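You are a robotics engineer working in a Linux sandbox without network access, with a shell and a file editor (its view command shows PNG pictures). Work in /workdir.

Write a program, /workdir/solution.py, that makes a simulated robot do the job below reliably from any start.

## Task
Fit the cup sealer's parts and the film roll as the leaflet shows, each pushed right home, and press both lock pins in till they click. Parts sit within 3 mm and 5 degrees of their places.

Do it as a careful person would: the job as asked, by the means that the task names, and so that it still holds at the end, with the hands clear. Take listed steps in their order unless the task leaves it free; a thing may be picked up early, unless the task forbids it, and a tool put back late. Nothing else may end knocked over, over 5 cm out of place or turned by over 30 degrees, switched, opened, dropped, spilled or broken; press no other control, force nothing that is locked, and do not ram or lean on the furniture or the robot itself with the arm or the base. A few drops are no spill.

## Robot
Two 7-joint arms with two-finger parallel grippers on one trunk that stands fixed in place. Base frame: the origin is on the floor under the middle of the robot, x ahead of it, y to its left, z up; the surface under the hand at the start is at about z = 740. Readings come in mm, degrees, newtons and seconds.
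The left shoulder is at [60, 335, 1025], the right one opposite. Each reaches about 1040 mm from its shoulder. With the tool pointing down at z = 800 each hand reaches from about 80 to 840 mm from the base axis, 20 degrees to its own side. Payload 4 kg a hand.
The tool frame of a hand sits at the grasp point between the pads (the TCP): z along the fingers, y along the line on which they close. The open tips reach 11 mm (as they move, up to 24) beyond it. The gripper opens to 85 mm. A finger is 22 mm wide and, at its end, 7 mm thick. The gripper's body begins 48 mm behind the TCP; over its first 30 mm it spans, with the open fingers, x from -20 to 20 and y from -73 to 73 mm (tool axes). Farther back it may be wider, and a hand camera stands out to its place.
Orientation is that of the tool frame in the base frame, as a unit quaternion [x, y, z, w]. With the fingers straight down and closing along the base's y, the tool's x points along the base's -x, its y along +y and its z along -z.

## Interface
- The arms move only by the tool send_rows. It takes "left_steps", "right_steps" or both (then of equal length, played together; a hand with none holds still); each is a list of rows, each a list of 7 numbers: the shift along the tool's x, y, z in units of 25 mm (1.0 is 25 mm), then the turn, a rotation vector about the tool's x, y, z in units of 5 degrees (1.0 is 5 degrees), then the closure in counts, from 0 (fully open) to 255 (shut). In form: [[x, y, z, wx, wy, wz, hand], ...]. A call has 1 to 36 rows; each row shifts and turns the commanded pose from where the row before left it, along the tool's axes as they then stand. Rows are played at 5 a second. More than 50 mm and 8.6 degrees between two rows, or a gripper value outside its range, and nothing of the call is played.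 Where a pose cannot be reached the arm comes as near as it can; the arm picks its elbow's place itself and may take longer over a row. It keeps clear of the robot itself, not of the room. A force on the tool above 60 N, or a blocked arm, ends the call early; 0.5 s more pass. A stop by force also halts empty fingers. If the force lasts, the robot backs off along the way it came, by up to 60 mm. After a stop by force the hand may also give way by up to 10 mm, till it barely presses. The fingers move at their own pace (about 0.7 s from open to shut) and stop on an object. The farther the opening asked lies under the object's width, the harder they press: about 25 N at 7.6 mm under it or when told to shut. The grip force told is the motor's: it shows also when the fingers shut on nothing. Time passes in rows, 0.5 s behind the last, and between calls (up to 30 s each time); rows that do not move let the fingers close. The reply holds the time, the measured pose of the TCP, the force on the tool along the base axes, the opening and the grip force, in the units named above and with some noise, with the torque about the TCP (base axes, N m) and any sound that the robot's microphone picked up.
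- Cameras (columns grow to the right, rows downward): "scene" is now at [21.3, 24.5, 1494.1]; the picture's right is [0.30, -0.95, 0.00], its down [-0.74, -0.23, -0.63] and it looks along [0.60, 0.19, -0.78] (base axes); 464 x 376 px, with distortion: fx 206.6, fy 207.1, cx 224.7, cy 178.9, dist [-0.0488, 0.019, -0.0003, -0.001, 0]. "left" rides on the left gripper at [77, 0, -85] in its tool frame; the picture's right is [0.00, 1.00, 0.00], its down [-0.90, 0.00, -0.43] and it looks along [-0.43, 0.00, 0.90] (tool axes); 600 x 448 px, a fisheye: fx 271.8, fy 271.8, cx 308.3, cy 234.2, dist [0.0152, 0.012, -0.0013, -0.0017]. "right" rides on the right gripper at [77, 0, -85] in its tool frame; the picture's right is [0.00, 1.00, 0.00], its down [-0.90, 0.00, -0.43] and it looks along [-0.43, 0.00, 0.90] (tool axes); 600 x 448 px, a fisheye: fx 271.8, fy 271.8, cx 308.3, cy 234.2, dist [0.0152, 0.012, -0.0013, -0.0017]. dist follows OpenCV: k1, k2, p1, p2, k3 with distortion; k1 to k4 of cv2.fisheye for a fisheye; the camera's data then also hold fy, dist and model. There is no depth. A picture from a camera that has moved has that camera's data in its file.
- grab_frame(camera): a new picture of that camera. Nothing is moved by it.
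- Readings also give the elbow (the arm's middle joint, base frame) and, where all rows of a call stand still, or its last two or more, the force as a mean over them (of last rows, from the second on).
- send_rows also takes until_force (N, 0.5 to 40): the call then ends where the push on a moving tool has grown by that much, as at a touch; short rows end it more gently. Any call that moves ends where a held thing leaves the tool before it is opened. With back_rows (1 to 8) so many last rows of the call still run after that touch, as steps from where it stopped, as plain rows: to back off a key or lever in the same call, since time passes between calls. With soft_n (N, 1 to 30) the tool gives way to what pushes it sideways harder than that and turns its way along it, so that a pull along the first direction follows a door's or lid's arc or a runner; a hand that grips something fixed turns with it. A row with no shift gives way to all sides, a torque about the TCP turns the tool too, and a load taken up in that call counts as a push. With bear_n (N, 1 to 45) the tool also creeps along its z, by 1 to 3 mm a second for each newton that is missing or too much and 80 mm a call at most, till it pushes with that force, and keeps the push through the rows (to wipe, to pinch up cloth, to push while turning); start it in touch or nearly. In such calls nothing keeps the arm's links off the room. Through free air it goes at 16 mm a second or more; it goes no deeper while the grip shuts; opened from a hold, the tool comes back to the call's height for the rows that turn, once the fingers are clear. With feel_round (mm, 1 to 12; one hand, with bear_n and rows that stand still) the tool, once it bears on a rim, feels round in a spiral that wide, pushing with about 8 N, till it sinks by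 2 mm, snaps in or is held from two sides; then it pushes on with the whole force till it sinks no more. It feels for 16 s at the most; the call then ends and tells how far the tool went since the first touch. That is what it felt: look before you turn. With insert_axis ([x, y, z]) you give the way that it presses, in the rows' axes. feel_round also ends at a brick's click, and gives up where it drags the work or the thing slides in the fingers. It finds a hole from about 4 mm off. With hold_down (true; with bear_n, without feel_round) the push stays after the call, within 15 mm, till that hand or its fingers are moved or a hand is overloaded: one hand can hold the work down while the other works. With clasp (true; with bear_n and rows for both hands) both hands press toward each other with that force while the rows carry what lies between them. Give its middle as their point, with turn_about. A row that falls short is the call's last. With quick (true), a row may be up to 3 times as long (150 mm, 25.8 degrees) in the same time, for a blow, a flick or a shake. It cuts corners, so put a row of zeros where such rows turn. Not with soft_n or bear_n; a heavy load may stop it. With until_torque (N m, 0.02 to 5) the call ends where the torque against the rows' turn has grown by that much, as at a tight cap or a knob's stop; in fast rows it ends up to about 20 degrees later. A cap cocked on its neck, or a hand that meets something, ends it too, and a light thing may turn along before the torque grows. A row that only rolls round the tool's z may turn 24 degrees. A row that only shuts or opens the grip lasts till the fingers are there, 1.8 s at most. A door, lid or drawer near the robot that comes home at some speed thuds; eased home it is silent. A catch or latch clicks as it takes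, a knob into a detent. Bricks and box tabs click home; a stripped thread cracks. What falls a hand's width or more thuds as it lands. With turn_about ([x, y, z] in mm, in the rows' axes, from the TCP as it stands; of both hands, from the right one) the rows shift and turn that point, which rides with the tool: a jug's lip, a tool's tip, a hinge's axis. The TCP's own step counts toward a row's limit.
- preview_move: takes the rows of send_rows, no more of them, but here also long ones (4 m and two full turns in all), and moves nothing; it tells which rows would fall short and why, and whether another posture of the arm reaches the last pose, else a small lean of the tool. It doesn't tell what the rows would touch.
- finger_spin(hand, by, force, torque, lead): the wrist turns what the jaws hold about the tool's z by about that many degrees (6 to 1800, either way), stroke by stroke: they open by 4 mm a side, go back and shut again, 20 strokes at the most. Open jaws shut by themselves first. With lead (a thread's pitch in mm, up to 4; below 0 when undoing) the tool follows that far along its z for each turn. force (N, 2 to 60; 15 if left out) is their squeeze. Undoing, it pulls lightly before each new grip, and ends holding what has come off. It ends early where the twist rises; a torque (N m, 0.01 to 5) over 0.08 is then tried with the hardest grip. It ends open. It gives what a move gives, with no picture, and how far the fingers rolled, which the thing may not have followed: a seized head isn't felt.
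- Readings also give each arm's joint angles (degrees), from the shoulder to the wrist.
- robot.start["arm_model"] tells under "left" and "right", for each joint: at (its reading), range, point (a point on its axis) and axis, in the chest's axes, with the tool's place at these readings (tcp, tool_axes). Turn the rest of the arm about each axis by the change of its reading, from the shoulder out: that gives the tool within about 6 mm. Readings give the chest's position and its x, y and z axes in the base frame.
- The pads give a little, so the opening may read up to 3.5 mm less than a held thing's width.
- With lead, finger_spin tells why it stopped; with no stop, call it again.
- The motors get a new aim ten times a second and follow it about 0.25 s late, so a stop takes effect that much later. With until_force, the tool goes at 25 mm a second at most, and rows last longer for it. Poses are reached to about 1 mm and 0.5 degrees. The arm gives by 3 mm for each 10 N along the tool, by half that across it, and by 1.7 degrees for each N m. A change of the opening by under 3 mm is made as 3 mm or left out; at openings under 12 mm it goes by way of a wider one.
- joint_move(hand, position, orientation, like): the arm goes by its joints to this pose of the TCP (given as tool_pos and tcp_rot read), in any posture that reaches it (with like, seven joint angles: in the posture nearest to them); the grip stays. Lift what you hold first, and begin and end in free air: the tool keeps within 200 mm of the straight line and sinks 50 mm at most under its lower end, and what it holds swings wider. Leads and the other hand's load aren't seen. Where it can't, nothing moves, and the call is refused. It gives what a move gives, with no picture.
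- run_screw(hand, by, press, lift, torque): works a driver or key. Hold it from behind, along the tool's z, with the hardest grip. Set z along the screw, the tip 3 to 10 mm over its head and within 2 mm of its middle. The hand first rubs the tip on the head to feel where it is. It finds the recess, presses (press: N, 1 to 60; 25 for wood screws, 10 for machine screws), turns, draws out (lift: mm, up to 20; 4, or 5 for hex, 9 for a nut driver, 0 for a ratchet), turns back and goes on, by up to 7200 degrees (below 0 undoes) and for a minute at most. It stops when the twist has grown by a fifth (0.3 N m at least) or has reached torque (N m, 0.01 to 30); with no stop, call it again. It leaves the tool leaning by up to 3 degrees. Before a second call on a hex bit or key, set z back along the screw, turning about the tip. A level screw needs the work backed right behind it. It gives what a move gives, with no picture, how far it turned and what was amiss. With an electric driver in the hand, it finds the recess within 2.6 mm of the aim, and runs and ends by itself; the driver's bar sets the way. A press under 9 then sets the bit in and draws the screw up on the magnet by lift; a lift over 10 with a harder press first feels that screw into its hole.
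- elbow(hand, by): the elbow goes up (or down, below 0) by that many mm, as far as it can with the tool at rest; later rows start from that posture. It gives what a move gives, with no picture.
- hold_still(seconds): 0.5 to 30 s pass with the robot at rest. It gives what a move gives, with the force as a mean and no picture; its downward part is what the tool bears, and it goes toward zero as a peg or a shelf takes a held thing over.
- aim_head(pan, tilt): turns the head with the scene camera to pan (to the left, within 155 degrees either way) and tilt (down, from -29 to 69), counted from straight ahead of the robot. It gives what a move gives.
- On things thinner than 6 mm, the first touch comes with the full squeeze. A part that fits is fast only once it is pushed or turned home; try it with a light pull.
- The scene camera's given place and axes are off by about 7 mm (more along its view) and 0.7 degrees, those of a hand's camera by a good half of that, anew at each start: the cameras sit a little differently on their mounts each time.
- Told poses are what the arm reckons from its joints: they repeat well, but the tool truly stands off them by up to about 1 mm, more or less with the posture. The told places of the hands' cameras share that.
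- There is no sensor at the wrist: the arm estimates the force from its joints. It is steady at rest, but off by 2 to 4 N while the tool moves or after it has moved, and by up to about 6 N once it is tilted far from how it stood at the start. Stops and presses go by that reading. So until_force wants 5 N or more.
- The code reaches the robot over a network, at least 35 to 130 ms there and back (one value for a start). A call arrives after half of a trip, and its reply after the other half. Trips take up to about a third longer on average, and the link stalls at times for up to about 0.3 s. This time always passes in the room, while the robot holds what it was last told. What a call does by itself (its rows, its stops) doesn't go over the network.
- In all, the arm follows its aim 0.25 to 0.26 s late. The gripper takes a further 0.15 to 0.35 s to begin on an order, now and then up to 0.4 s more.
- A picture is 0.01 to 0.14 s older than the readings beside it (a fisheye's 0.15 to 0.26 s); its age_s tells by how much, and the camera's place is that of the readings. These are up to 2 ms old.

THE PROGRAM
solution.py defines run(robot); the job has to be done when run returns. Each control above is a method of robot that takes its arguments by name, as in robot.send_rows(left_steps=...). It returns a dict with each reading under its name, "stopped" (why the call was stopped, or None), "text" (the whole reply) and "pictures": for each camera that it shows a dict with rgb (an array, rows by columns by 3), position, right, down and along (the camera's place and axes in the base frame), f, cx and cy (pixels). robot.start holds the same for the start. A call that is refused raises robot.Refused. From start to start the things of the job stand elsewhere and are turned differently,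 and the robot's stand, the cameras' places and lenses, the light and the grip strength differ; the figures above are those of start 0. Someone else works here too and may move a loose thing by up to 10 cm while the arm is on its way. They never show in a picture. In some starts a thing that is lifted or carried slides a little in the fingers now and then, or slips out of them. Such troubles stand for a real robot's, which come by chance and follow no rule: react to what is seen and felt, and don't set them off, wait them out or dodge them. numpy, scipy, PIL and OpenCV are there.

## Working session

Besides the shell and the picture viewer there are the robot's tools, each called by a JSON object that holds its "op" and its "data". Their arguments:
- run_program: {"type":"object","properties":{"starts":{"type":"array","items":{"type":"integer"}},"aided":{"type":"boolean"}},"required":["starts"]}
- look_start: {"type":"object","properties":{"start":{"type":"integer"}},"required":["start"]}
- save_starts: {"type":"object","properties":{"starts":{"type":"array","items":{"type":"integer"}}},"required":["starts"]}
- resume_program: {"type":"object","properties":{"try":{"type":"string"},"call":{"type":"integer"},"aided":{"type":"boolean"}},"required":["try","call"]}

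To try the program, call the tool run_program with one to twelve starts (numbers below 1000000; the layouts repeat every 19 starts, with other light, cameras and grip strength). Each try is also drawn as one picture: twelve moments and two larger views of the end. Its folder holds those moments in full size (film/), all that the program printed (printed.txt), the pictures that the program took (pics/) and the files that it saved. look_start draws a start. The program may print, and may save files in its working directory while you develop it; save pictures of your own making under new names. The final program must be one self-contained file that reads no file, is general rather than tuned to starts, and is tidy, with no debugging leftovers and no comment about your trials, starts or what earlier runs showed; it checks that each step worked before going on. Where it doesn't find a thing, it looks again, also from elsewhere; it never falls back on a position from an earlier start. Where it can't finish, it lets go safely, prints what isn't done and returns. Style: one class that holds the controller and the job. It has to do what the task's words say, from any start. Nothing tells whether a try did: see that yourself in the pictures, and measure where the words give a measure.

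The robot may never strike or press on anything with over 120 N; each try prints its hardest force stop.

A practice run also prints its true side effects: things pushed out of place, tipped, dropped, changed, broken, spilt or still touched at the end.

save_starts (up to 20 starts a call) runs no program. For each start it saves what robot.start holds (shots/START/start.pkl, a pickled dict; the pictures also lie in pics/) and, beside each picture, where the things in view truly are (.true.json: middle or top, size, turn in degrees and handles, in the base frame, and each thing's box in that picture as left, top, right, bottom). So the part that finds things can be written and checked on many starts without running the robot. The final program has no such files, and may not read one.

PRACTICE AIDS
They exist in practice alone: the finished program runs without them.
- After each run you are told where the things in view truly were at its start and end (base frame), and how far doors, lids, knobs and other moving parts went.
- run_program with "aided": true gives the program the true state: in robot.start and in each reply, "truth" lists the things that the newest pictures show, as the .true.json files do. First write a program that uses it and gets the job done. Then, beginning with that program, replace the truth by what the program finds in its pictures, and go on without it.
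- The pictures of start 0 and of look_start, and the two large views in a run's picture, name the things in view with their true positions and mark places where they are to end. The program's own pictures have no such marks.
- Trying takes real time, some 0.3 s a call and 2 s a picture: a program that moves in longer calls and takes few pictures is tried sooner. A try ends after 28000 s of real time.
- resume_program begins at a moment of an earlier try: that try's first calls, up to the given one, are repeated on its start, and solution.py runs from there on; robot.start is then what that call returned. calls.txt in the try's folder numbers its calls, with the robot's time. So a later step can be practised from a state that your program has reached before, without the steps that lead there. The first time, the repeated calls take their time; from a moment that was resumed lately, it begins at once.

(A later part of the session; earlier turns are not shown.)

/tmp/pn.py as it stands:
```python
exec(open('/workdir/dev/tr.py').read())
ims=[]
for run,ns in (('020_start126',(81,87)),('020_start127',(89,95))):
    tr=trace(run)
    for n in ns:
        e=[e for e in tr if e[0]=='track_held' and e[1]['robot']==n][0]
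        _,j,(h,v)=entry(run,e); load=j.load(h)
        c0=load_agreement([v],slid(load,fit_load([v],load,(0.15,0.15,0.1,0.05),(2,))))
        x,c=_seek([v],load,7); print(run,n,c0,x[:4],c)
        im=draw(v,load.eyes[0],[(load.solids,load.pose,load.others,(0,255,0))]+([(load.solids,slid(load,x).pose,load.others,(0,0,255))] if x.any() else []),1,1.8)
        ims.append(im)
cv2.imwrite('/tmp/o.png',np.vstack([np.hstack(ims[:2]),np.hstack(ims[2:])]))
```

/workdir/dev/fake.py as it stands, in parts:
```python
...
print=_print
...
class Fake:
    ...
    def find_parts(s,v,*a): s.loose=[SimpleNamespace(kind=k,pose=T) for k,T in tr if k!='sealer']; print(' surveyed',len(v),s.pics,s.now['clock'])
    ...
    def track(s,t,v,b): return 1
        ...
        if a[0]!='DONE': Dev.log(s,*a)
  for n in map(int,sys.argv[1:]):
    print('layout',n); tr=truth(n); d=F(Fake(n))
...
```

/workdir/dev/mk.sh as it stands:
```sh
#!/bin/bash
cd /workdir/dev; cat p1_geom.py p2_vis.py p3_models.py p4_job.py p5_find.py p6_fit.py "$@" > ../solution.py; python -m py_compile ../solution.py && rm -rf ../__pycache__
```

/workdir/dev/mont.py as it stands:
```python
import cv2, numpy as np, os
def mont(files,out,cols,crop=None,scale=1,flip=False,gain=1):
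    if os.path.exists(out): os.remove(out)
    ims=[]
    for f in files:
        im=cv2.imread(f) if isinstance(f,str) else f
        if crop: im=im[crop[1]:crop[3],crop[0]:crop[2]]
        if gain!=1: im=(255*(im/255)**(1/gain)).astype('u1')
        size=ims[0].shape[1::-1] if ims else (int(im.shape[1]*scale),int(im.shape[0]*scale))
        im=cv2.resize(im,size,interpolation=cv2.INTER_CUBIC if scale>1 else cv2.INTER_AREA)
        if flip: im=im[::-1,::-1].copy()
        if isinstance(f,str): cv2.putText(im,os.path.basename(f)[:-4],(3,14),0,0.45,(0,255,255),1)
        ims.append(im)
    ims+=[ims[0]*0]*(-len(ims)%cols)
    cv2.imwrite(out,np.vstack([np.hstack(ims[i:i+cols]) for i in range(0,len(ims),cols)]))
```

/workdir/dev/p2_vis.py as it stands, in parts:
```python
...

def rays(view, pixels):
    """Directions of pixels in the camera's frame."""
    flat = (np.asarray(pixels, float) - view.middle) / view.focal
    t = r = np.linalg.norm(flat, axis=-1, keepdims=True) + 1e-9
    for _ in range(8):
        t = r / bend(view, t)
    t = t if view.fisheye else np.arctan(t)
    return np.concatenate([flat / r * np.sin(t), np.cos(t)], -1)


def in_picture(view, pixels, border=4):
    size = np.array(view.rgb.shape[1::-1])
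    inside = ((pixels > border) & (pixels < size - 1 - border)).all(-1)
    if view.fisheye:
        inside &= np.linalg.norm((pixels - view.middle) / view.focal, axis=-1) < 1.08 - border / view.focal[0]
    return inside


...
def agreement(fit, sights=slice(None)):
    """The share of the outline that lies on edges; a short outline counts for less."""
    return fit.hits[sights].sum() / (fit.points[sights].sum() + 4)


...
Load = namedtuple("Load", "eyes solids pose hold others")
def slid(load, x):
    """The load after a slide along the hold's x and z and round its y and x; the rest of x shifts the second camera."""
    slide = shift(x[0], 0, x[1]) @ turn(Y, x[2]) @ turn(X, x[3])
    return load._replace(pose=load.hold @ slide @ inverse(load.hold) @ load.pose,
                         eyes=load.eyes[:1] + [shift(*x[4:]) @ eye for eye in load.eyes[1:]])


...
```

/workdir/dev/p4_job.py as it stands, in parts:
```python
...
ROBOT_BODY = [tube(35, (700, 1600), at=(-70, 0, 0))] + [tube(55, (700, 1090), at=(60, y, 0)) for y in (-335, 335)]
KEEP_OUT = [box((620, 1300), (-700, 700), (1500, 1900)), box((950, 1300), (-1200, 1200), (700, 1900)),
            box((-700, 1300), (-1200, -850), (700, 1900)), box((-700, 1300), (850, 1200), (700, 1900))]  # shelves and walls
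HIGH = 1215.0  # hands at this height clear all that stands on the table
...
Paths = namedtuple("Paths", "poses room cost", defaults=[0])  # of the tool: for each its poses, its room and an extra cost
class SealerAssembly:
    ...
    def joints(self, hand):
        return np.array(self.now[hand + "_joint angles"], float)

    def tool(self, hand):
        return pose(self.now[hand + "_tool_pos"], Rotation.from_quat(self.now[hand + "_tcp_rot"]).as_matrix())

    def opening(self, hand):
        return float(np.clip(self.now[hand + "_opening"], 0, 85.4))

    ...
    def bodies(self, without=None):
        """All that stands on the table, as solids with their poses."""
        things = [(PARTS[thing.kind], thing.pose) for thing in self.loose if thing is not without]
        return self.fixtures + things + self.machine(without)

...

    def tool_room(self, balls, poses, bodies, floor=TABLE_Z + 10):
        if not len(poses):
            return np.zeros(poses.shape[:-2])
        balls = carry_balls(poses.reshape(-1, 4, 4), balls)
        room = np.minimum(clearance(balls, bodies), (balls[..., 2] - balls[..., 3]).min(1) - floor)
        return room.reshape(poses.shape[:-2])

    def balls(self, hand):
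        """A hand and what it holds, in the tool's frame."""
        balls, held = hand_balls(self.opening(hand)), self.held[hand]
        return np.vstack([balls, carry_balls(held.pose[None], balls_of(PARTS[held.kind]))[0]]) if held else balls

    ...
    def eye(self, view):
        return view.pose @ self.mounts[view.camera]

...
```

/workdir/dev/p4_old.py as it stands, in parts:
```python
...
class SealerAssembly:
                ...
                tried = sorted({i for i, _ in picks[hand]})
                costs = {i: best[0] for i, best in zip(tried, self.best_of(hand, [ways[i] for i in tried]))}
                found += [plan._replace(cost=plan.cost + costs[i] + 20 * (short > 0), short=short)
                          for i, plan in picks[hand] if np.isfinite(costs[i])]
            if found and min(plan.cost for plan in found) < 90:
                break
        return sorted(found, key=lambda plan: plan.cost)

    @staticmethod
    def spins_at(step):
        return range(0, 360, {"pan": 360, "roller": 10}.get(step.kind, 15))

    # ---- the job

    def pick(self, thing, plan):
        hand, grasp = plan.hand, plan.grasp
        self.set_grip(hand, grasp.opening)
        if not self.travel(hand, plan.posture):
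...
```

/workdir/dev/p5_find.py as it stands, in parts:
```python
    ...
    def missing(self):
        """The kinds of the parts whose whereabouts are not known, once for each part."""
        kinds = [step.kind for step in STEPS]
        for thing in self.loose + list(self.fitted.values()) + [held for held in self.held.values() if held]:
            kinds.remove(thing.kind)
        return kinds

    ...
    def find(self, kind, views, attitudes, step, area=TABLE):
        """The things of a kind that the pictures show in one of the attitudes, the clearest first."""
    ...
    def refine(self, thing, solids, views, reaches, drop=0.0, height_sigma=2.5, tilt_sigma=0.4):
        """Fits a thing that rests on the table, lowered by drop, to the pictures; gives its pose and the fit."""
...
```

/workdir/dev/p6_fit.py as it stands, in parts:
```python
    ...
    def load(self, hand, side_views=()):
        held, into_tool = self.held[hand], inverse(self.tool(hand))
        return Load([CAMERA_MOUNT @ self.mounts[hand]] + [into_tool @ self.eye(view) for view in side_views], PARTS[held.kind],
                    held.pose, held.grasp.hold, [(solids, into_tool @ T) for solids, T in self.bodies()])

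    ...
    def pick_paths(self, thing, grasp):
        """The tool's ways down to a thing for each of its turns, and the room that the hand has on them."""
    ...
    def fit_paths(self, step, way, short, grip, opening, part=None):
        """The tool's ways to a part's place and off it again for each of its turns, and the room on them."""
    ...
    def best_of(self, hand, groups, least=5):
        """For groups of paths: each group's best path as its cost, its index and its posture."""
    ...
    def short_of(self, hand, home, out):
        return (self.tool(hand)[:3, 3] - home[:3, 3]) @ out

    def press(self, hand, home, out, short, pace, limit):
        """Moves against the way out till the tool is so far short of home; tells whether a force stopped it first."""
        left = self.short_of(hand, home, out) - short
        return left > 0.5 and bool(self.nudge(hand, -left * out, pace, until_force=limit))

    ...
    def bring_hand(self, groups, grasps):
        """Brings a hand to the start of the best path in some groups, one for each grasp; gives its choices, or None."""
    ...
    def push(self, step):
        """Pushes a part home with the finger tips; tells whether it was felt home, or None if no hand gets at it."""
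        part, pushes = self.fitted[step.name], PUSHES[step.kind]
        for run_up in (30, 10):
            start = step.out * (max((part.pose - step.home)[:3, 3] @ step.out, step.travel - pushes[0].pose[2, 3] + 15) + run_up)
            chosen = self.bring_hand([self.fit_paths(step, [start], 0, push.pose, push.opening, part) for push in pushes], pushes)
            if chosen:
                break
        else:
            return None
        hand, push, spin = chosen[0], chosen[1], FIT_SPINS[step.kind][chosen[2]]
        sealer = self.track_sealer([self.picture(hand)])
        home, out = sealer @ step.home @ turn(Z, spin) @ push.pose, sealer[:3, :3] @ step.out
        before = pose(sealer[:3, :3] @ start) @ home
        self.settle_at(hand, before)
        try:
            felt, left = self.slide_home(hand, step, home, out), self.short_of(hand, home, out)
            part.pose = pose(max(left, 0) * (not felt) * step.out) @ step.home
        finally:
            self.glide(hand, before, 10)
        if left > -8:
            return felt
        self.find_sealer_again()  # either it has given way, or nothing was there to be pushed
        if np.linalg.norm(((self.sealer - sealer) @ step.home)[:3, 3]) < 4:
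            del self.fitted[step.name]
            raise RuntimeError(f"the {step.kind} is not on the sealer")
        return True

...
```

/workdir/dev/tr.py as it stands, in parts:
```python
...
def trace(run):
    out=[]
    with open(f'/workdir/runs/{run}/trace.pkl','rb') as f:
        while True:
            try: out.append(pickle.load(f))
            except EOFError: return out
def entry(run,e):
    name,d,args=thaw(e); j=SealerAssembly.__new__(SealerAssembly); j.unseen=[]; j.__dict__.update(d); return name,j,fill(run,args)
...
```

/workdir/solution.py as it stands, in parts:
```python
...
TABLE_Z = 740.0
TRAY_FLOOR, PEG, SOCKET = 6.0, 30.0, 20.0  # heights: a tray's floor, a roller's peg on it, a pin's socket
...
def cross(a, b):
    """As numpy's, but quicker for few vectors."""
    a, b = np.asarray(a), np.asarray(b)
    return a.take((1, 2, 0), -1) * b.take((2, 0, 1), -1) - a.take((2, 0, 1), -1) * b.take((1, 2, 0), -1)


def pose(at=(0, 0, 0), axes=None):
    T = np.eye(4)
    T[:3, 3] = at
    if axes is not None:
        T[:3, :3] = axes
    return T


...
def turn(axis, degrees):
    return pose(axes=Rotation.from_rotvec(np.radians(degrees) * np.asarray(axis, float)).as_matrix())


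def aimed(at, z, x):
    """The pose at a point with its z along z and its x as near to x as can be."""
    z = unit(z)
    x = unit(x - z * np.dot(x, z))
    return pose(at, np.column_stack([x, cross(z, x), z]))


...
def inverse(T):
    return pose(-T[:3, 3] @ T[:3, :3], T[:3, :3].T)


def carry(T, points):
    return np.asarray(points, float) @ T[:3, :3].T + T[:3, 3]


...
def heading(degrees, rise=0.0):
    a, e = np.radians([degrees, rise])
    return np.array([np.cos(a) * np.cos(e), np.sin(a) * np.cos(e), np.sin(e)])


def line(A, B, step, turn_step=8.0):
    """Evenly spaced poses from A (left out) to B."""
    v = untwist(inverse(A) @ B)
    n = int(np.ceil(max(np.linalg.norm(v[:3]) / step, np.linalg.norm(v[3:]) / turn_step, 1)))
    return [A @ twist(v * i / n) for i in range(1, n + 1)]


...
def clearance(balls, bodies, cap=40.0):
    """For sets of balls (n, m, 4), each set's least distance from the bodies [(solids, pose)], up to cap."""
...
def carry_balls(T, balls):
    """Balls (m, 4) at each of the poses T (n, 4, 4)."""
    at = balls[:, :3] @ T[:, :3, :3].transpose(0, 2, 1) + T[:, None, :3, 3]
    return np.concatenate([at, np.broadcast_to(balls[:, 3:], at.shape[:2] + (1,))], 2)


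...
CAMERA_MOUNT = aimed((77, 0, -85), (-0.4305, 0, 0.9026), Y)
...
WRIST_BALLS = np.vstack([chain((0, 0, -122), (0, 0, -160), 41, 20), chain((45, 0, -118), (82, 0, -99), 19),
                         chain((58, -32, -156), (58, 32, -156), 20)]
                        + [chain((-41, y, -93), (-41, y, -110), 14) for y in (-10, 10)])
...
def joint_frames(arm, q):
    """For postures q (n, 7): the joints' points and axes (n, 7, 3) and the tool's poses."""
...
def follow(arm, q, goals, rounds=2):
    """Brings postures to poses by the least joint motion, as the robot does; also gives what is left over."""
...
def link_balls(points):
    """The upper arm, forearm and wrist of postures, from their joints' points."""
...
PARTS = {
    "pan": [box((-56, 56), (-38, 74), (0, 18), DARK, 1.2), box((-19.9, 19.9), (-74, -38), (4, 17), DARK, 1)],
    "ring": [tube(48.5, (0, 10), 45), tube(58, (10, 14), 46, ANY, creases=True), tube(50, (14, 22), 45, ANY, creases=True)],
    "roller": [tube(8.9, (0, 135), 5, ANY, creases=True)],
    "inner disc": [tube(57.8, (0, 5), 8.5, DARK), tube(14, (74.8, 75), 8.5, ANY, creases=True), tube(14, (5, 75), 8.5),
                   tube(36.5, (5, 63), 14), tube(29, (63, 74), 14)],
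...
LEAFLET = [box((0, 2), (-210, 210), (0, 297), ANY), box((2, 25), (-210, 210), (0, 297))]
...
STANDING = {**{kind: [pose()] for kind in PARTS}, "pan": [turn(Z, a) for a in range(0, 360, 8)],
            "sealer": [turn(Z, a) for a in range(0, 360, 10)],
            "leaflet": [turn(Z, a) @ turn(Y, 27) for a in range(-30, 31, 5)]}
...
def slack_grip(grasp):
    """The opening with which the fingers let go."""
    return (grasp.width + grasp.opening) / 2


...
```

```bash
cd /workdir/dev; python - <<'EOF'
import re
s=open('p2_vis.py').read(); i=s.index('def rays('); j=s.index('def in_picture('); open('/tmp/rays.py','w').write(s[i:j]); open('p2_vis.py','w').write(s[:i]+s[j:])
s=open('p4_job.py').read(); s=s.replace("    def tool_room(self, balls,","    @staticmethod\n    def tool_room(balls,"); open('p4_job.py','w').write(s)
EOF
./mk.sh; cp ../solution.py /tmp/before.py; awk 'length>120' ../solution.py | wc -l; which black autopep8 yapf ruff; grep -n '.\{126,\}' p[1-6]_{geom,vis,models,job,find,fit}.py 2>/dev/null
```

```text
53
p2_vis.py:307:    spots = np.array([[heading(a + rib) * r + 75 * Z for r in (11.3, 19, 22, 25, 28) for rib in range(0, 360, 60)] for a in angles])
p2_vis.py:364:    fields = [{tint: edge_field(view, tint, 1.5) for tint in {s.tint for s in load.solids if s.tint} | {ANY}} for view in views]
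p2_vis.py:375:                    spots = carry(slid(load, x[0] * np.eye(7)[2]).pose, points[few]) + (slides @ load.hold[:3, :3].T)[:, None]
p3_models.py:37:    "pin": [tube(2.4, (0, 19), 0, ANY), tube(4.2, (19, 30), 0, ANY), tube(8.05, (30, 43.6), 0, ORANGE), tube(6.4, (43.6, 45))],
p3_models.py:74:         [[start, (0, y, 16), (0, y, 1)] for y in (-25, -9) for start in ((0, -140, 35), (-135, y, 35), (135, y, 35))], (0, 25, 50)),
p3_models.py:132:    return [grasp._replace(cost=grasp.cost + 2 * max(wanted - slant, 0)) for grasp, slant in zip(grasps, slants) if slant > 18]
p3_models.py:137:    + [grasp for side in (-1, 1) for grasp in grasps_at(shift(side * 36, -36.5), (5, 18), 3, 14, {side * 35: 40, side * 50: 45})],
p4_job.py:130:        room = np.minimum(clearance(links, self.bodies() + self.unseen), (links[..., 2] - links[..., 3]).min(1) - TABLE_Z - 15)
p4_job.py:270:            goals = [aimed((x, side * y, HIGH), -Z, heading(a)) for x, y in ((330, 560), (420, 520)) for a in range(0, 360, 45)]
p5_find.py:6:            goals = [aimed((spot[0] - back, side * spot[1], HIGH), heading(0, rise), -X) for back in (0, 60) for rise in (-80, -90)]
p5_find.py:66:        sights = [Sight(v, SEALER, lambda x, v=v: (self.eye(v), guess @ twist(x)), self.machine()[1:] + list(load)) for v in views]
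p5_find.py:85:            for azimuth, rise, distance, rolls in ((front - 30 * side, 65, 330, range(0, 360, 45)), (front, 45, 300, (90, 270)),
p5_find.py:138:            thing.clear = agreement(fit) - 0.12 * sum(old.kind == kind and np.linalg.norm((old.pose - thing.pose)[:3, 3]) < 12
p6_fit.py:10:        tries = [(self.refine(thing, solids, views, reaches, floor - level, 0.5, 0.2), 0.015 * abs(floor - level) / len(views))
p6_fit.py:51:        return Load([CAMERA_MOUNT @ self.mounts[hand]] + [into_tool @ self.eye(view) for view in side_views], PARTS[held.kind],
p6_fit.py:110:        places = self.sealer @ np.array(corners[:1] + [T for A, B in zip(corners, corners[1:]) for T in line(A, B, 30)]) @ step.home
p6_fit.py:122:        return Paths(paths, room, 0.05 * np.maximum(np.abs(lever) - 25, 0) ** 2)  # its weight would twist it between the pads
p6_fit.py:183:            self.held[hand] = SimpleNamespace(kind=thing.kind, width=self.opening(hand), grasp=grasp, pose=inverse(grasp.pose),
p6_fit.py:184:                                              origin=thing.pose @ turn(Z, plan.spin), posture=plan.posture, firm=True, doubted=False)
p6_fit.py:207:        cost, i, posture = self.best_of(hand, [self.pick_paths(SimpleNamespace(kind=held.kind, pose=held.origin), grasp)], 2)[0]
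p6_fit.py:246:            cost, i, q = self.best_of(hand, [self.fit_paths(step, way, short, inverse(held.pose), slack_grip(held.grasp))], 2)[0]
p6_fit.py:290:            if entered and not self.held[hand] and step.name not in self.fitted:  # it has slipped out, but may have stayed on
p6_fit.py:327:            if not self.press(hand, home, out, rim - depth, 1 if i else 1.5, 6) or self.short_of(hand, home, out) < rim - enough:
p6_fit.py:384:            start = step.out * (max((part.pose - step.home)[:3, 3] @ step.out, step.travel - pushes[0].pose[2, 3] + 15) + run_up)
p6_fit.py:385:            chosen = self.bring_hand([self.fit_paths(step, [start], 0, push.pose, push.opening, part) for push in pushes], pushes)
p6_fit.py:409:        """If the leaflet stands before the spindles, draws the sealer's front a little toward the robot by its ring holder."""
p6_fit.py:414:        corners = [self.sealer @ shift(side * x, HOLDER_Y, HOLDER_Z + z) for x, z in ((0, 35), (0, -16), (30, -16), (95, -16))]which: no black in (/usr/local/sbin:/usr/local/bin:/usr/sbin:/usr/bin:/sbin:/bin)
which: no autopep8 in (/usr/local/sbin:/usr/local/bin:/usr/sbin:/usr/bin:/sbin:/bin)
which: no yapf in (/usr/local/sbin:/usr/local/bin:/usr/sbin:/usr/bin:/sbin:/bin)
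which: no ruff in (/usr/local/sbin:/usr/local/bin:/usr/sbin:/usr/bin:/sbin:/bin)
```

```bash
cd /workdir/dev; cat > /tmp/wrap.py <<'EOF'
import tokenize,io
for f in ('p1_geom','p2_vis','p3_models','p4_job','p5_find','p6_fit'):
    src=open(f+'.py').read(); head='class A:\n' if f in('p5_find','p6_fit') else ''
    while True:
        lines=(head+src).split('\n'); stack=[]; cands={}; comments={}; prev=None
        for t in tokenize.generate_tokens(io.StringIO(head+src).readline):
            r,c=t.start
            if t.type==tokenize.COMMENT and lines[r-1][:c].strip(): comments[r]=(c,bool(stack))
            if stack and prev and prev.end[0]==r and t.type not in(tokenize.COMMENT,tokenize.NL):
                rank={'for':0,'if':1,'or':1,'and':1}.get(t.string, 0.5 if prev.string==',' else 2 if t.string in'+-' and lines[r-1][c+1]==' ' else None)
                if rank is not None and not (prev.string==',' and t.type==tokenize.NAME and (lines[r-1][c:].split(' ')[1:2]==['in'] or lines[r-1][c:].startswith(('v=v','i=i')))): cands.setdefault(r,[]).append((len(stack)+rank*.3,c,stack[-1]+1))
            if t.string in('(','[','{') and t.type==tokenize.OP: stack.append(c)
            if t.string in(')',']','}') and t.type==tokenize.OP: stack.pop()
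            prev=t
        for r,l in enumerate(lines,1):
            if len(l)>120:
                ind=len(l)-len(l.lstrip())
                if r in comments and not comments[r][1] and len(l[:comments[r][0]].rstrip())<=120: continue
                ok=[(d,-c,col) for d,c,col in cands.get(r,[]) if c<=121 and col+len(l)-c<=120]
                if ok:
                    d,c,col=min(ok); lines[r-1:r]=[l[:-c].rstrip(),' '*col+l[-c:]]; break
        else: break
        src='\n'.join(lines)[len(head):]
    open(f+'.py','w').write(src)
EOF
python /tmp/wrap.py; ./mk.sh; diff /tmp/before.py ../solution.py | grep '^>' | cut -c3- | head -100; grep -n '.\{121,\}' p[1-6]_{geom,vis,models,job,find,fit}.py 2>/dev/null
```

```text
    t += [np.arctan2(M[:, 1, 2], M[:, 0, 2]), np.arccos(np.clip(M[:, 2, 2], -1, 1)),
          np.arctan2(M[:, 2, 1], -M[:, 2, 0])]
    pixels, along, out = (project(view, carry(into_eye, rows[:, :3] + 0.2 * d))
                          for d in (0, rows[:, 3:6], rows[:, 6:9]))
    cells, member = np.unique(np.round(places[:, :2] / (80 if len(attitudes) == 1 else 240)), axis=0,
                              return_inverse=True)
    spots = np.array([[heading(a + rib) * r + 75 * Z for r in (11.3, 19, 22, 25, 28) for rib in range(0, 360, 60)]
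                      for a in angles])
    fields = [{tint: edge_field(view, tint, 1.5) for tint in {s.tint for s in load.solids if s.tint} | {ANY}}
              for view in views]
                    spots = carry(slid(load, x[0] * np.eye(7)[2]).pose,
                                  points[few]) + (slides @ load.hold[:3, :3].T)[:, None]
    "ring": [tube(48.5, (0, 10), 45), tube(58, (10, 14), 46, ANY, creases=True),
             tube(50, (14, 22), 45, ANY, creases=True)],
    "outer disc": [tube(36.5, (0, 26), 8.5), tube(58, (26, 31), 8.5, BLUE),
                   tube(13, (31, 43), 8.5, BLUE, creases=True)],
    "pin": [tube(2.4, (0, 19), 0, ANY), tube(4.2, (19, 30), 0, ANY), tube(8.05, (30, 43.6), 0, ORANGE),
            tube(6.4, (43.6, 45))],
    return Step(name, kind, shift(x, y, z) @ turn(X, 90), -Y, y - tip, [[(0, tip - y - 35, 0), (0, tip - y - 7, 0)]],
                shorts)
         [[start, (0, y, 16), (0, y, 1)] for y in (-25, -9) for start in ((0, -140, 35), (-135, y, 35), (135, y, 35))],
         (0, 25, 50)),
    return [grasp._replace(cost=grasp.cost + 2 * max(wanted - slant, 0))
            for grasp, slant in zip(grasps, slants) if slant > 18]
    "pan": grasps_at(shift(y=-58) @ turn(Z, -90), (2.5, 17), 40, 20,
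                     {-10: 15, 0: 10, 12: 5, 18: 0, 25: 0, 35: 0, 45: 10})
    + [grasp for side in (-1, 1)
       for grasp in grasps_at(shift(side * 36, -36.5), (5, 18), 3, 14, {side * 35: 40, side * 50: 45})],
        room = np.minimum(clearance(links, self.bodies() + self.unseen),
                          (links[..., 2] - links[..., 3]).min(1) - TABLE_Z - 15)
                               q[24:] + toward * self.random.random((24, 7)) * 0.6
                               + self.random.normal(0, 10, (24, 7))])
                self.bumps[hand] = np.vstack([self.bumps[hand],
                                              q - ahead * max(1 - 14 / (np.abs(ahead).max() + 1e-6), 0)])
            goals = [aimed((x, side * y, HIGH), -Z, heading(a)) for x, y in ((330, 560), (420, 520))
                     for a in range(0, 360, 45)]
            balls.append(carry_balls(self.tool(hand)[None],
                                     near if hand == camera else np.vstack([near, WRIST_BALLS]))[0])
            balls.append(link_balls(joint_frames(self.arms[hand], self.joints(hand))[0])[0,
                                                                                         :16 if hand == camera else 20])
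        goals = [aimed(target + offset, -offset, cross(offset, Z)) @ turn(Z, roll) @ turn(X,
                                                                                          -12) @ inverse(CAMERA_MOUNT)
            goals = [aimed((spot[0] - back, side * spot[1], HIGH), heading(0, rise), -X) for back in (0, 60)
                     for rise in (-80, -90)]
                self.fixtures = [(LEAFLET, found.pose)
                                 for found in self.find("leaflet", views, STANDING["leaflet"], 10)[:1]]
        sights = [Sight(v, SEALER, lambda x, v=v: (self.eye(v), guess @ twist(x)), self.machine()[1:] + list(load))
                  for v in views]
            for azimuth, rise, distance, rolls in ((front - 30 * side, 65, 330, range(0, 360, 45)),
                                                   (front, 45, 300, (90, 270)),
        sights = [Sight(v, SEALER, lambda x, v=v: (v.pose @ mount(x, v.camera), sealer @ twist(x[:6])), ())
                  for v in views]
            thing.clear = agreement(fit) - 0.12 * sum(old.kind == kind
                                                      and np.linalg.norm((old.pose - thing.pose)[:3, 3]) < 12
        return [a for i, a in enumerate(found)
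                if all(np.linalg.norm(a.pose[:3, 3] - b.pose[:3, 3]) > 12 for b in found[:i])]
        tries = [(self.refine(thing, solids, views, reaches, floor - level, 0.5, 0.2),
                  0.015 * abs(floor - level) / len(views))
        return Load([CAMERA_MOUNT @ self.mounts[hand]] + [into_tool @ self.eye(view) for view in side_views],
                    PARTS[held.kind],
        places = self.sealer @ np.array(corners[:1]
                                        + [T for A, B in zip(corners, corners[1:]) for T in line(A, B, 30)]) @ step.home
            paths = {i: self.fit_paths(step, way, short, grasps[i].pose, slack_grip(grasps[i]), gone)
                     for i in dict(picks)}
            self.held[hand] = SimpleNamespace(kind=thing.kind, width=self.opening(hand), grasp=grasp,
                                              pose=inverse(grasp.pose),
                                              origin=thing.pose @ turn(Z, plan.spin), posture=plan.posture, firm=True,
                                              doubted=False)
        cost, i, posture = self.best_of(hand, [self.pick_paths(SimpleNamespace(kind=held.kind, pose=held.origin),
                                                               grasp)], 2)[0]
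            cost, i, q = self.best_of(hand, [self.fit_paths(step, way, short, inverse(held.pose),
                                                            slack_grip(held.grasp))], 2)[0]
            if not self.press(hand, home, out, rim - depth, 1 if i else 1.5, 6) or self.short_of(hand, home,
                                                                                                 out) < rim - enough:
            start = step.out * (max((part.pose - step.home)[:3, 3] @ step.out, step.travel - pushes[0].pose[2, 3] + 15)
                                + run_up)
            chosen = self.bring_hand([self.fit_paths(step, [start], 0, push.pose, push.opening, part)
                                      for push in pushes], pushes)
        lanes = [chain((x, SPINDLE_TIP, SPINDLE_Z), (x, SPINDLE_TIP - 300, SPINDLE_Z), 5)
                 for x in (-SPINDLE_X, SPINDLE_X)]
        if self.sealer_turned or clearance(carry_balls(self.sealer[None], np.vstack(lanes)), self.fixtures,
                                           100)[0] > 75:
        corners = [self.sealer @ shift(side * x, HOLDER_Y, HOLDER_Z + z)
                   for x, z in ((0, 35), (0, -16), (30, -16), (95, -16))]
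p2_vis.py:394:    """The slide that the pictures show, zeros if it moves no point by least, and how well the outline agrees with them."""
p4_job.py:8:            box((-700, 1300), (-1200, -850), (700, 1900)), box((-700, 1300), (850, 1200), (700, 1900))]  # shelves and walls
p4_job.py:15:Paths = namedtuple("Paths", "poses room cost", defaults=[0])  # of the tool: for each its poses, its room and an extra cost
p4_job.py:28:        self.mounts = {camera: pose() for camera in HANDS + ("scene",)}  # from the cameras' told poses to their true ones
p5_find.py:38:        """Seeks missing parts, first from nearby round the place where one of a kind was lost, then all over the table."""
p6_fit.py:81:        if held.kind == "pin" and not held.doubted:  # it is too small and shiny to be seen well, and finds its hole by touch
p6_fit.py:125:        return Paths(paths, room, 0.05 * np.maximum(np.abs(lever) - 25, 0) ** 2)  # its weight would twist it between the pads
p6_fit.py:233:        """Sets a loose part down so that it can be picked for its step: turned round, or where its like stood at first."""
p6_fit.py:298:            if entered and not self.held[hand] and step.name not in self.fitted:  # it has slipped out, but may have stayed on
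p6_fit.py:379:        """Brings a hand to the start of the best path in some groups, one for each grasp; gives its choices, or None."""
p6_fit.py:420:        """If the leaflet stands before the spindles, draws the sealer's front a little toward the robot by its ring holder."""
```

```bash
cd /workdir/dev; export OMP_NUM_THREADS=1 OPENBLAS_NUM_THREADS=1; cat > /tmp/e.py <<'EOF'
import re
def sub(f,*pairs):
    s=open(f).read()
    for a,b in pairs:
        pat=r'\s+'.join(map(re.escape,a.split())); assert len(re.findall(pat,s))==1,(f,a,len(re.findall(pat,s)))
        s=re.sub(pat,lambda m:b,s)
    open(f,'w').write(s)
sub('p2_vis.py',
('spots = carry(slid(load, x[0] * np.eye(7)[2]).pose, points[few]) + (slides @ load.hold[:3, :3].T)[:, None]',
'''swung = carry(slid(load, x[0] * np.eye(7)[2]).pose, points[few])
                    spots = swung + (slides @ load.hold[:3, :3].T)[:, None]'''),
('The slide that the pictures show, zeros if it moves no point by least, and how well the outline agrees with them.','The slide that the pictures show, zeros if it moves no point by least, and how well the outline agrees.'))
sub('p4_job.py',
('KEEP_OUT = [','# Shelves and walls.\nKEEP_OUT = ['),('(700, 1900))] # shelves and walls','(700, 1900))]'),
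('# of the tool: for each its poses, its room and an extra cost','# of the tool, each with its room and an extra cost'),
("# from the cameras' told poses to their true ones","# from cameras' told poses to true ones"),
('''balls.append(carry_balls(self.tool(hand)[None], near if hand == camera else np.vstack([near, WRIST_BALLS]))[0])
balls.append(link_balls(joint_frames(self.arms[hand], self.joints(hand))[0])[0, :16 if hand == camera else 20])''',
'''near = near if hand == camera else np.vstack([near, WRIST_BALLS])
            links = link_balls(joint_frames(self.arms[hand], self.joints(hand))[0])[0]
            balls += [carry_balls(self.tool(hand)[None], near)[0], links[:16] if hand == camera else links]'''),
('''goals = [aimed(target + offset, -offset, cross(offset, Z)) @ turn(Z, roll) @ turn(X, -12) @ inverse(CAMERA_MOUNT) for offset in offsets for roll in rolls]''',
'''to_tool = turn(X, -12) @ inverse(CAMERA_MOUNT)
        goals = [aimed(target + offset, -offset, cross(offset, Z)) @ turn(Z, roll) @ to_tool
                 for offset in offsets for roll in rolls]'''),
('''q = np.vstack([follow(arm, q[:24], goals, 3)[0], q[24:] + toward * self.random.random((24, 7)) * 0.6 + self.random.normal(0, 10, (24, 7))])''',
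'''onward = q[24:] + toward * self.random.random((24, 7)) * 0.6 + self.random.normal(0, 10, (24, 7))
                q = np.vstack([follow(arm, q[:24], goals, 3)[0], onward])'''),
('''self.bumps[hand] = np.vstack([self.bumps[hand], q - ahead * max(1 - 14 / (np.abs(ahead).max() + 1e-6), 0)])''',
'''bump = q - ahead * max(1 - 14 / (np.abs(ahead).max() + 1e-6), 0)
                self.bumps[hand] = np.vstack([self.bumps[hand], bump])'''),
('''goals = [aimed((x, side * y, HIGH), -Z, heading(a)) for x, y in ((330, 560), (420, 520)) for a in range(0, 360, 45)]''',
'''goals = [aimed((x, side * y, HIGH), -Z, heading(a))
                     for x, y in ((330, 560), (420, 520)) for a in range(0, 360, 45)]'''))
sub('p5_find.py',
('Seeks missing parts, first from nearby round the place where one of a kind was lost, then all over the table.','Seeks missing parts, first from nearby where one of a kind was lost, then all over the table.'),
('''heading(0, rise), -X) for back in (0, 60) for rise in (-80, -90)]''','''heading(0, rise), -X)
                     for back in (0, 60) for rise in (-80, -90)]'''),
('''self.fixtures = [(LEAFLET, found.pose) for found in self.find("leaflet", views, STANDING["leaflet"], 10)[:1]]''',
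'''leaflets = self.find("leaflet", views, STANDING["leaflet"], 10)
                self.fixtures = [(LEAFLET, found.pose) for found in leaflets[:1]]'''),
('''thing.clear = agreement(fit) - 0.12 * sum(old.kind == kind and np.linalg.norm((old.pose - thing.pose)[:3, 3]) < 12 for old in self.rejected)''',
'''errors = [np.linalg.norm((old.pose - thing.pose)[:3, 3]) < 12 for old in self.rejected if old.kind == kind]
            thing.clear = agreement(fit) - 0.12 * sum(errors)'''))
sub('p6_fit.py',
('# it is too small and shiny to be seen well, and finds its hole by touch','# too small and shiny to be seen well, it goes in by touch'),
('''return Paths(paths, room, 0.05 * np.maximum(np.abs(lever) - 25, 0) ** 2) # its weight would twist it between the pads''',
'''return Paths(paths, room, 0.05 * np.maximum(np.abs(lever) - 25, 0) ** 2)  # its weight twists it in the pads'''),
('Sets a loose part down so that it can be picked for its step: turned round, or where its like stood at first.','Moves a loose part so that it can be picked for its step: turned round, or to where its like stood.'),
('# it has slipped out, but may have stayed on','# slipped out, but perhaps still on'),
('Brings a hand to the start of the best path in some groups, one for each grasp; gives its choices, or None.','Brings a hand to the start of the best path in the groups, one for each grasp; gives its choice, or None.'),
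("If the leaflet stands before the spindles, draws the sealer's front a little toward the robot by its ring holder.","If the leaflet stands before the spindles, turns the sealer a little by drawing at its ring holder."),
('''tries = [(self.refine(thing, solids, views, reaches, floor - level, 0.5, 0.2), 0.015 * abs(floor - level) / len(views)) for level in (TABLE_Z, TABLE_Z + TRAY_FLOOR)]''',
'''tries = [(self.refine(thing, solids, views, reaches, drop, 0.5, 0.2), 0.015 * abs(drop) / len(views))
                 for drop in (floor - TABLE_Z, floor - TABLE_Z - TRAY_FLOOR)]'''),
('''return Load([CAMERA_MOUNT @ self.mounts[hand]] + [into_tool @ self.eye(view) for view in side_views], PARTS[held.kind], held.pose, held.grasp.hold, [(solids, into_tool @ T) for solids, T in self.bodies()])''',
'''eyes = [CAMERA_MOUNT @ self.mounts[hand]] + [into_tool @ self.eye(view) for view in side_views]
        others = [(solids, into_tool @ T) for solids, T in self.bodies()]
        return Load(eyes, PARTS[held.kind], held.pose, held.grasp.hold, others)'''),
('''places = self.sealer @ np.array(corners[:1] + [T for A, B in zip(corners, corners[1:]) for T in line(A, B, 30)]) @ step.home''',
'''shifts = corners[:1] + [T for A, B in zip(corners, corners[1:]) for T in line(A, B, 30)]
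        places = self.sealer @ np.array(shifts) @ step.home'''),
('''self.held[hand] = SimpleNamespace(kind=thing.kind, width=self.opening(hand), grasp=grasp, pose=inverse(grasp.pose), origin=thing.pose @ turn(Z, plan.spin), posture=plan.posture, firm=True, doubted=False)''',
'''self.held[hand] = SimpleNamespace(
                kind=thing.kind, width=self.opening(hand), grasp=grasp, pose=inverse(grasp.pose),
                origin=thing.pose @ turn(Z, plan.spin), posture=plan.posture, firm=True, doubted=False)'''),
('''cost, i, posture = self.best_of(hand, [self.pick_paths(SimpleNamespace(kind=held.kind, pose=held.origin), grasp)], 2)[0]''',
'''paths = self.pick_paths(SimpleNamespace(kind=held.kind, pose=held.origin), grasp)
        cost, i, posture = self.best_of(hand, [paths], 2)[0]'''),
('''cost, i, q = self.best_of(hand, [self.fit_paths(step, way, short, inverse(held.pose), slack_grip(held.grasp))], 2)[0]''',
'''paths = self.fit_paths(step, way, short, inverse(held.pose), slack_grip(held.grasp))
            cost, i, q = self.best_of(hand, [paths], 2)[0]'''),
('''if not self.press(hand, home, out, rim - depth, 1 if i else 1.5, 6) or self.short_of(hand, home, out) < rim - enough:''',
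'''stopped = self.press(hand, home, out, rim - depth, 1 if i else 1.5, 6)
            if not stopped or self.short_of(hand, home, out) < rim - enough:'''),
('''start = step.out * (max((part.pose - step.home)[:3, 3] @ step.out, step.travel - pushes[0].pose[2, 3] + 15) + run_up)
chosen = self.bring_hand([self.fit_paths(step, [start], 0, push.pose, push.opening, part) for push in pushes], pushes)''',
'''start = step.out * (farthest + run_up)
            groups = [self.fit_paths(step, [start], 0, push.pose, push.opening, part) for push in pushes]
            chosen = self.bring_hand(groups, pushes)'''),
('''for run_up in (30, 10):''','''farthest = max((part.pose - step.home)[:3, 3] @ step.out, step.travel - pushes[0].pose[2, 3] + 15)
        for run_up in (30, 10):'''),
('''if self.sealer_turned or clearance(carry_balls(self.sealer[None], np.vstack(lanes)), self.fixtures, 100)[0] > 75:''',
'''room = clearance(carry_balls(self.sealer[None], np.vstack(lanes)), self.fixtures, 100)[0]
        if self.sealer_turned or room > 75:'''))
EOF
python /tmp/e.py; ./mk.sh; grep -n '.\{121,\}' ../solution.py; (timeout 550 python fake.py 0 17 > /tmp/f1.txt 2>&1 &); PUSH=1 timeout 550 python fake.py 11 1 > /tmp/f2.txt 2>&1; python /tmp/pn.py; grep -hv "PLAN\|  grip\|slid " /tmp/f1.txt /tmp/f2.txt | cut -c1-170 | head -40
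```

```text
020_start126 81 0.8197619374079844 [0. 0. 0. 0.] 0.8197619374079844
020_start126 87 0.029043384433901087 [ 1.2  6.1 -1.9  0. ] 0.7343151378744174
020_start127 89 0.8720047897564718 [0. 0. 0. 0.] 0.8720047897564718
020_start127 95 0.30011738926080783 [ -1.2   3.9 -25.8  -0. ] 0.7745677816075455
layout 0
 surveyed 4 8 77.16606557572031
  turned [ 489.1  110.5 -171. ]
[197 356s]   route left 3 [ 2.3 40. ] 0.7s
All parts are fitted.
clock 721.0506540790509 calls 407 pics 87
layout 17
 surveyed 4 7 67.3115859670876
  turned [ 630.1   -8.5 -159. ]
[141 268s]   route left 2 [40.   2.7] 0.4s
[147 277s]   route left 1 [ 2.7 40. ] 0.1s
All parts are fitted.
clock 738.148840096344 calls 411 pics 86
layout 11
 surveyed 4 8 101.9965423170173
All parts are fitted.
clock 783.6062222983961 calls 437 pics 91
layout 1
 surveyed 4 8 88.71468221376476
All parts are fitted.
clock 838.0981413908071 calls 465 pics 93
```

```bash
cd /workdir/dev; export OMP_NUM_THREADS=1 OPENBLAS_NUM_THREADS=1; cat > /tmp/t.py <<'EOF'
exec(open('/workdir/dev/tr.py').read())
run='020_start126'; tr=trace(run)
for e in [e for e in tr if e[0]=='track'][:4]:
    _,j,(t,v)=entry(run,e); print(t.kind,j.track(t,v,0),t.pose[:3,3])
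e=[e for e in tr if e[0]=='find_parts'][-1]; _,j,a=entry(run,e); j.find_parts(*a); print(j.missing()); j.find_parts([])
EOF
python /tmp/t.py; sed 's/^    print(.layout.,n); tr=truth(n); d=F(Fake(n))/&; d.__class__=G/; s/^  for n in map(int,sys.argv\[1:\]):/  class G(F):\n    once=()\n    def place(s,h,step):\n        if step.name not in s.once or step.name=="take-up spool":\n            s.once+=(step.name,); s.held[h].firm=step.name=="take-up spool"; s.lost_at["pin"]=np.array([300,100.]); raise RuntimeError("test")\n        return F.place(s,h,step)\n    def put_back(s,h):\n        if s.once.count("take-up spool")>11: raise RuntimeError("no way")\n        F.put_back(s,h)\n&/' fake.py > /tmp/fake2.py; PYTHONPATH=. timeout 500 python /tmp/fake2.py 3 | grep -v "PLAN\|  grip\|slid \|PUT BACK" | cut -c1-150 | uniq -c | tail -22
```

```text
pan 0.8650793650793651 [ 358.3 -186.2  746.1]
pan 0.8597560975609756 [ 358.3 -186.3  746.2]
pan 0.8358974358974359 [ 358.2 -186.4  746.1]
ring 0.6420454545454546 [ 392.8 -324.3  746.4]
[]Traceback (most recent call last):
  File "/tmp/fake2.py", line 3, in <module>
    exec(''.join(open(f'/workdir/dev/{f}.py').read() for f in ('p1_geom','p2_vis','p3_models','p4_job','p5_find','p6_fit','d_common')))
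    ~~~~^^^^^^^^^^^^^^^^^^^^^^^^^^^^^^^^^^^^^^^^^^^^^^^^^^^^^^^^^^^^^^^^^^^^^^^^^^^^^^^^^^^^^^^^^^^^^^^^^^^^^^^^^^^^^^^^^^^^^^^^^^^^^^^
  File "<string>", line 5, in <module>
ModuleNotFoundError: No module named 'cv2'
```

```bash
cd /workdir/dev; export OMP_NUM_THREADS=1 OPENBLAS_NUM_THREADS=1; PYTHONPATH=.:$PYTHONPATH timeout 500 python /tmp/fake2.py 3 | grep -v "PLAN\|  grip\|slid \|PUT BACK" | cut -c1-150 | uniq -c | tail -22; ./mk.sh; tar czf bak/r021.tgz p*.py d_*.py; cp ../solution.py bak/solution_021.py; md5sum ../solution.py; grep -nc "open(\|pickle\|truth" ../solution.py; tail -32 ../solution.py
```

```text
      1 layout 3
      1  surveyed 4 8 84.89545775753068
      1 drip pan: test
      1 cup ring: test
      1 left guide roller: test
      1 [193 331s]   route right 2 [40.   2.7] 0.3s
      1 [199 339s]   route right 3 [ 2.7 40. ] 0.3s
      1 right guide roller: test
      1 inner reel disc: test
      1 film roll: test
      1 outer reel disc: test
     12 take-up spool: test
      1 [575 963s] FAILED take-up spool
      1 no way
      1 [579 978s]   route right 1 [-2.9 40. ] 0.0s
      1 Not done: take-up spool, left lock pin, right lock pin
      1 clock 983.1321926571411 calls 581 pics 140
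58fd06bd650f4a05bc1a2c4b7f873c87  ../solution.py
0
        return False

    def attempt(self, action, *arguments):
        """Does something that may fail; tells whether it went well."""
        try:
            action(*arguments)
        except (RuntimeError, self.robot.Refused) as trouble:
            print(trouble)
            return False
        return True

    def set_down(self, hand):
        """Lowers the held part till it rests on something, and lets go."""
        self.nudge(hand, (TABLE_Z - self.tool(hand)[2, 3]) * Z, 4, until_force=6)
        self.let_go(hand, Z)

    def run(self):
        to_do = list(STEPS)
        if self.attempt(self.survey):
            while to_do and self.complete(to_do[0]):
                to_do.pop(0)
        for hand in HANDS:
            for action in (self.put_back, self.set_down):
                if self.held[hand]:
                    self.attempt(action, hand)
        for hand in HANDS:
            self.attempt(self.park, hand)
        print("Not done: " + ", ".join(step.name for step in to_do) if to_do else "All parts are fitted.")


def run(robot):
    SealerAssembly(robot).run()
```

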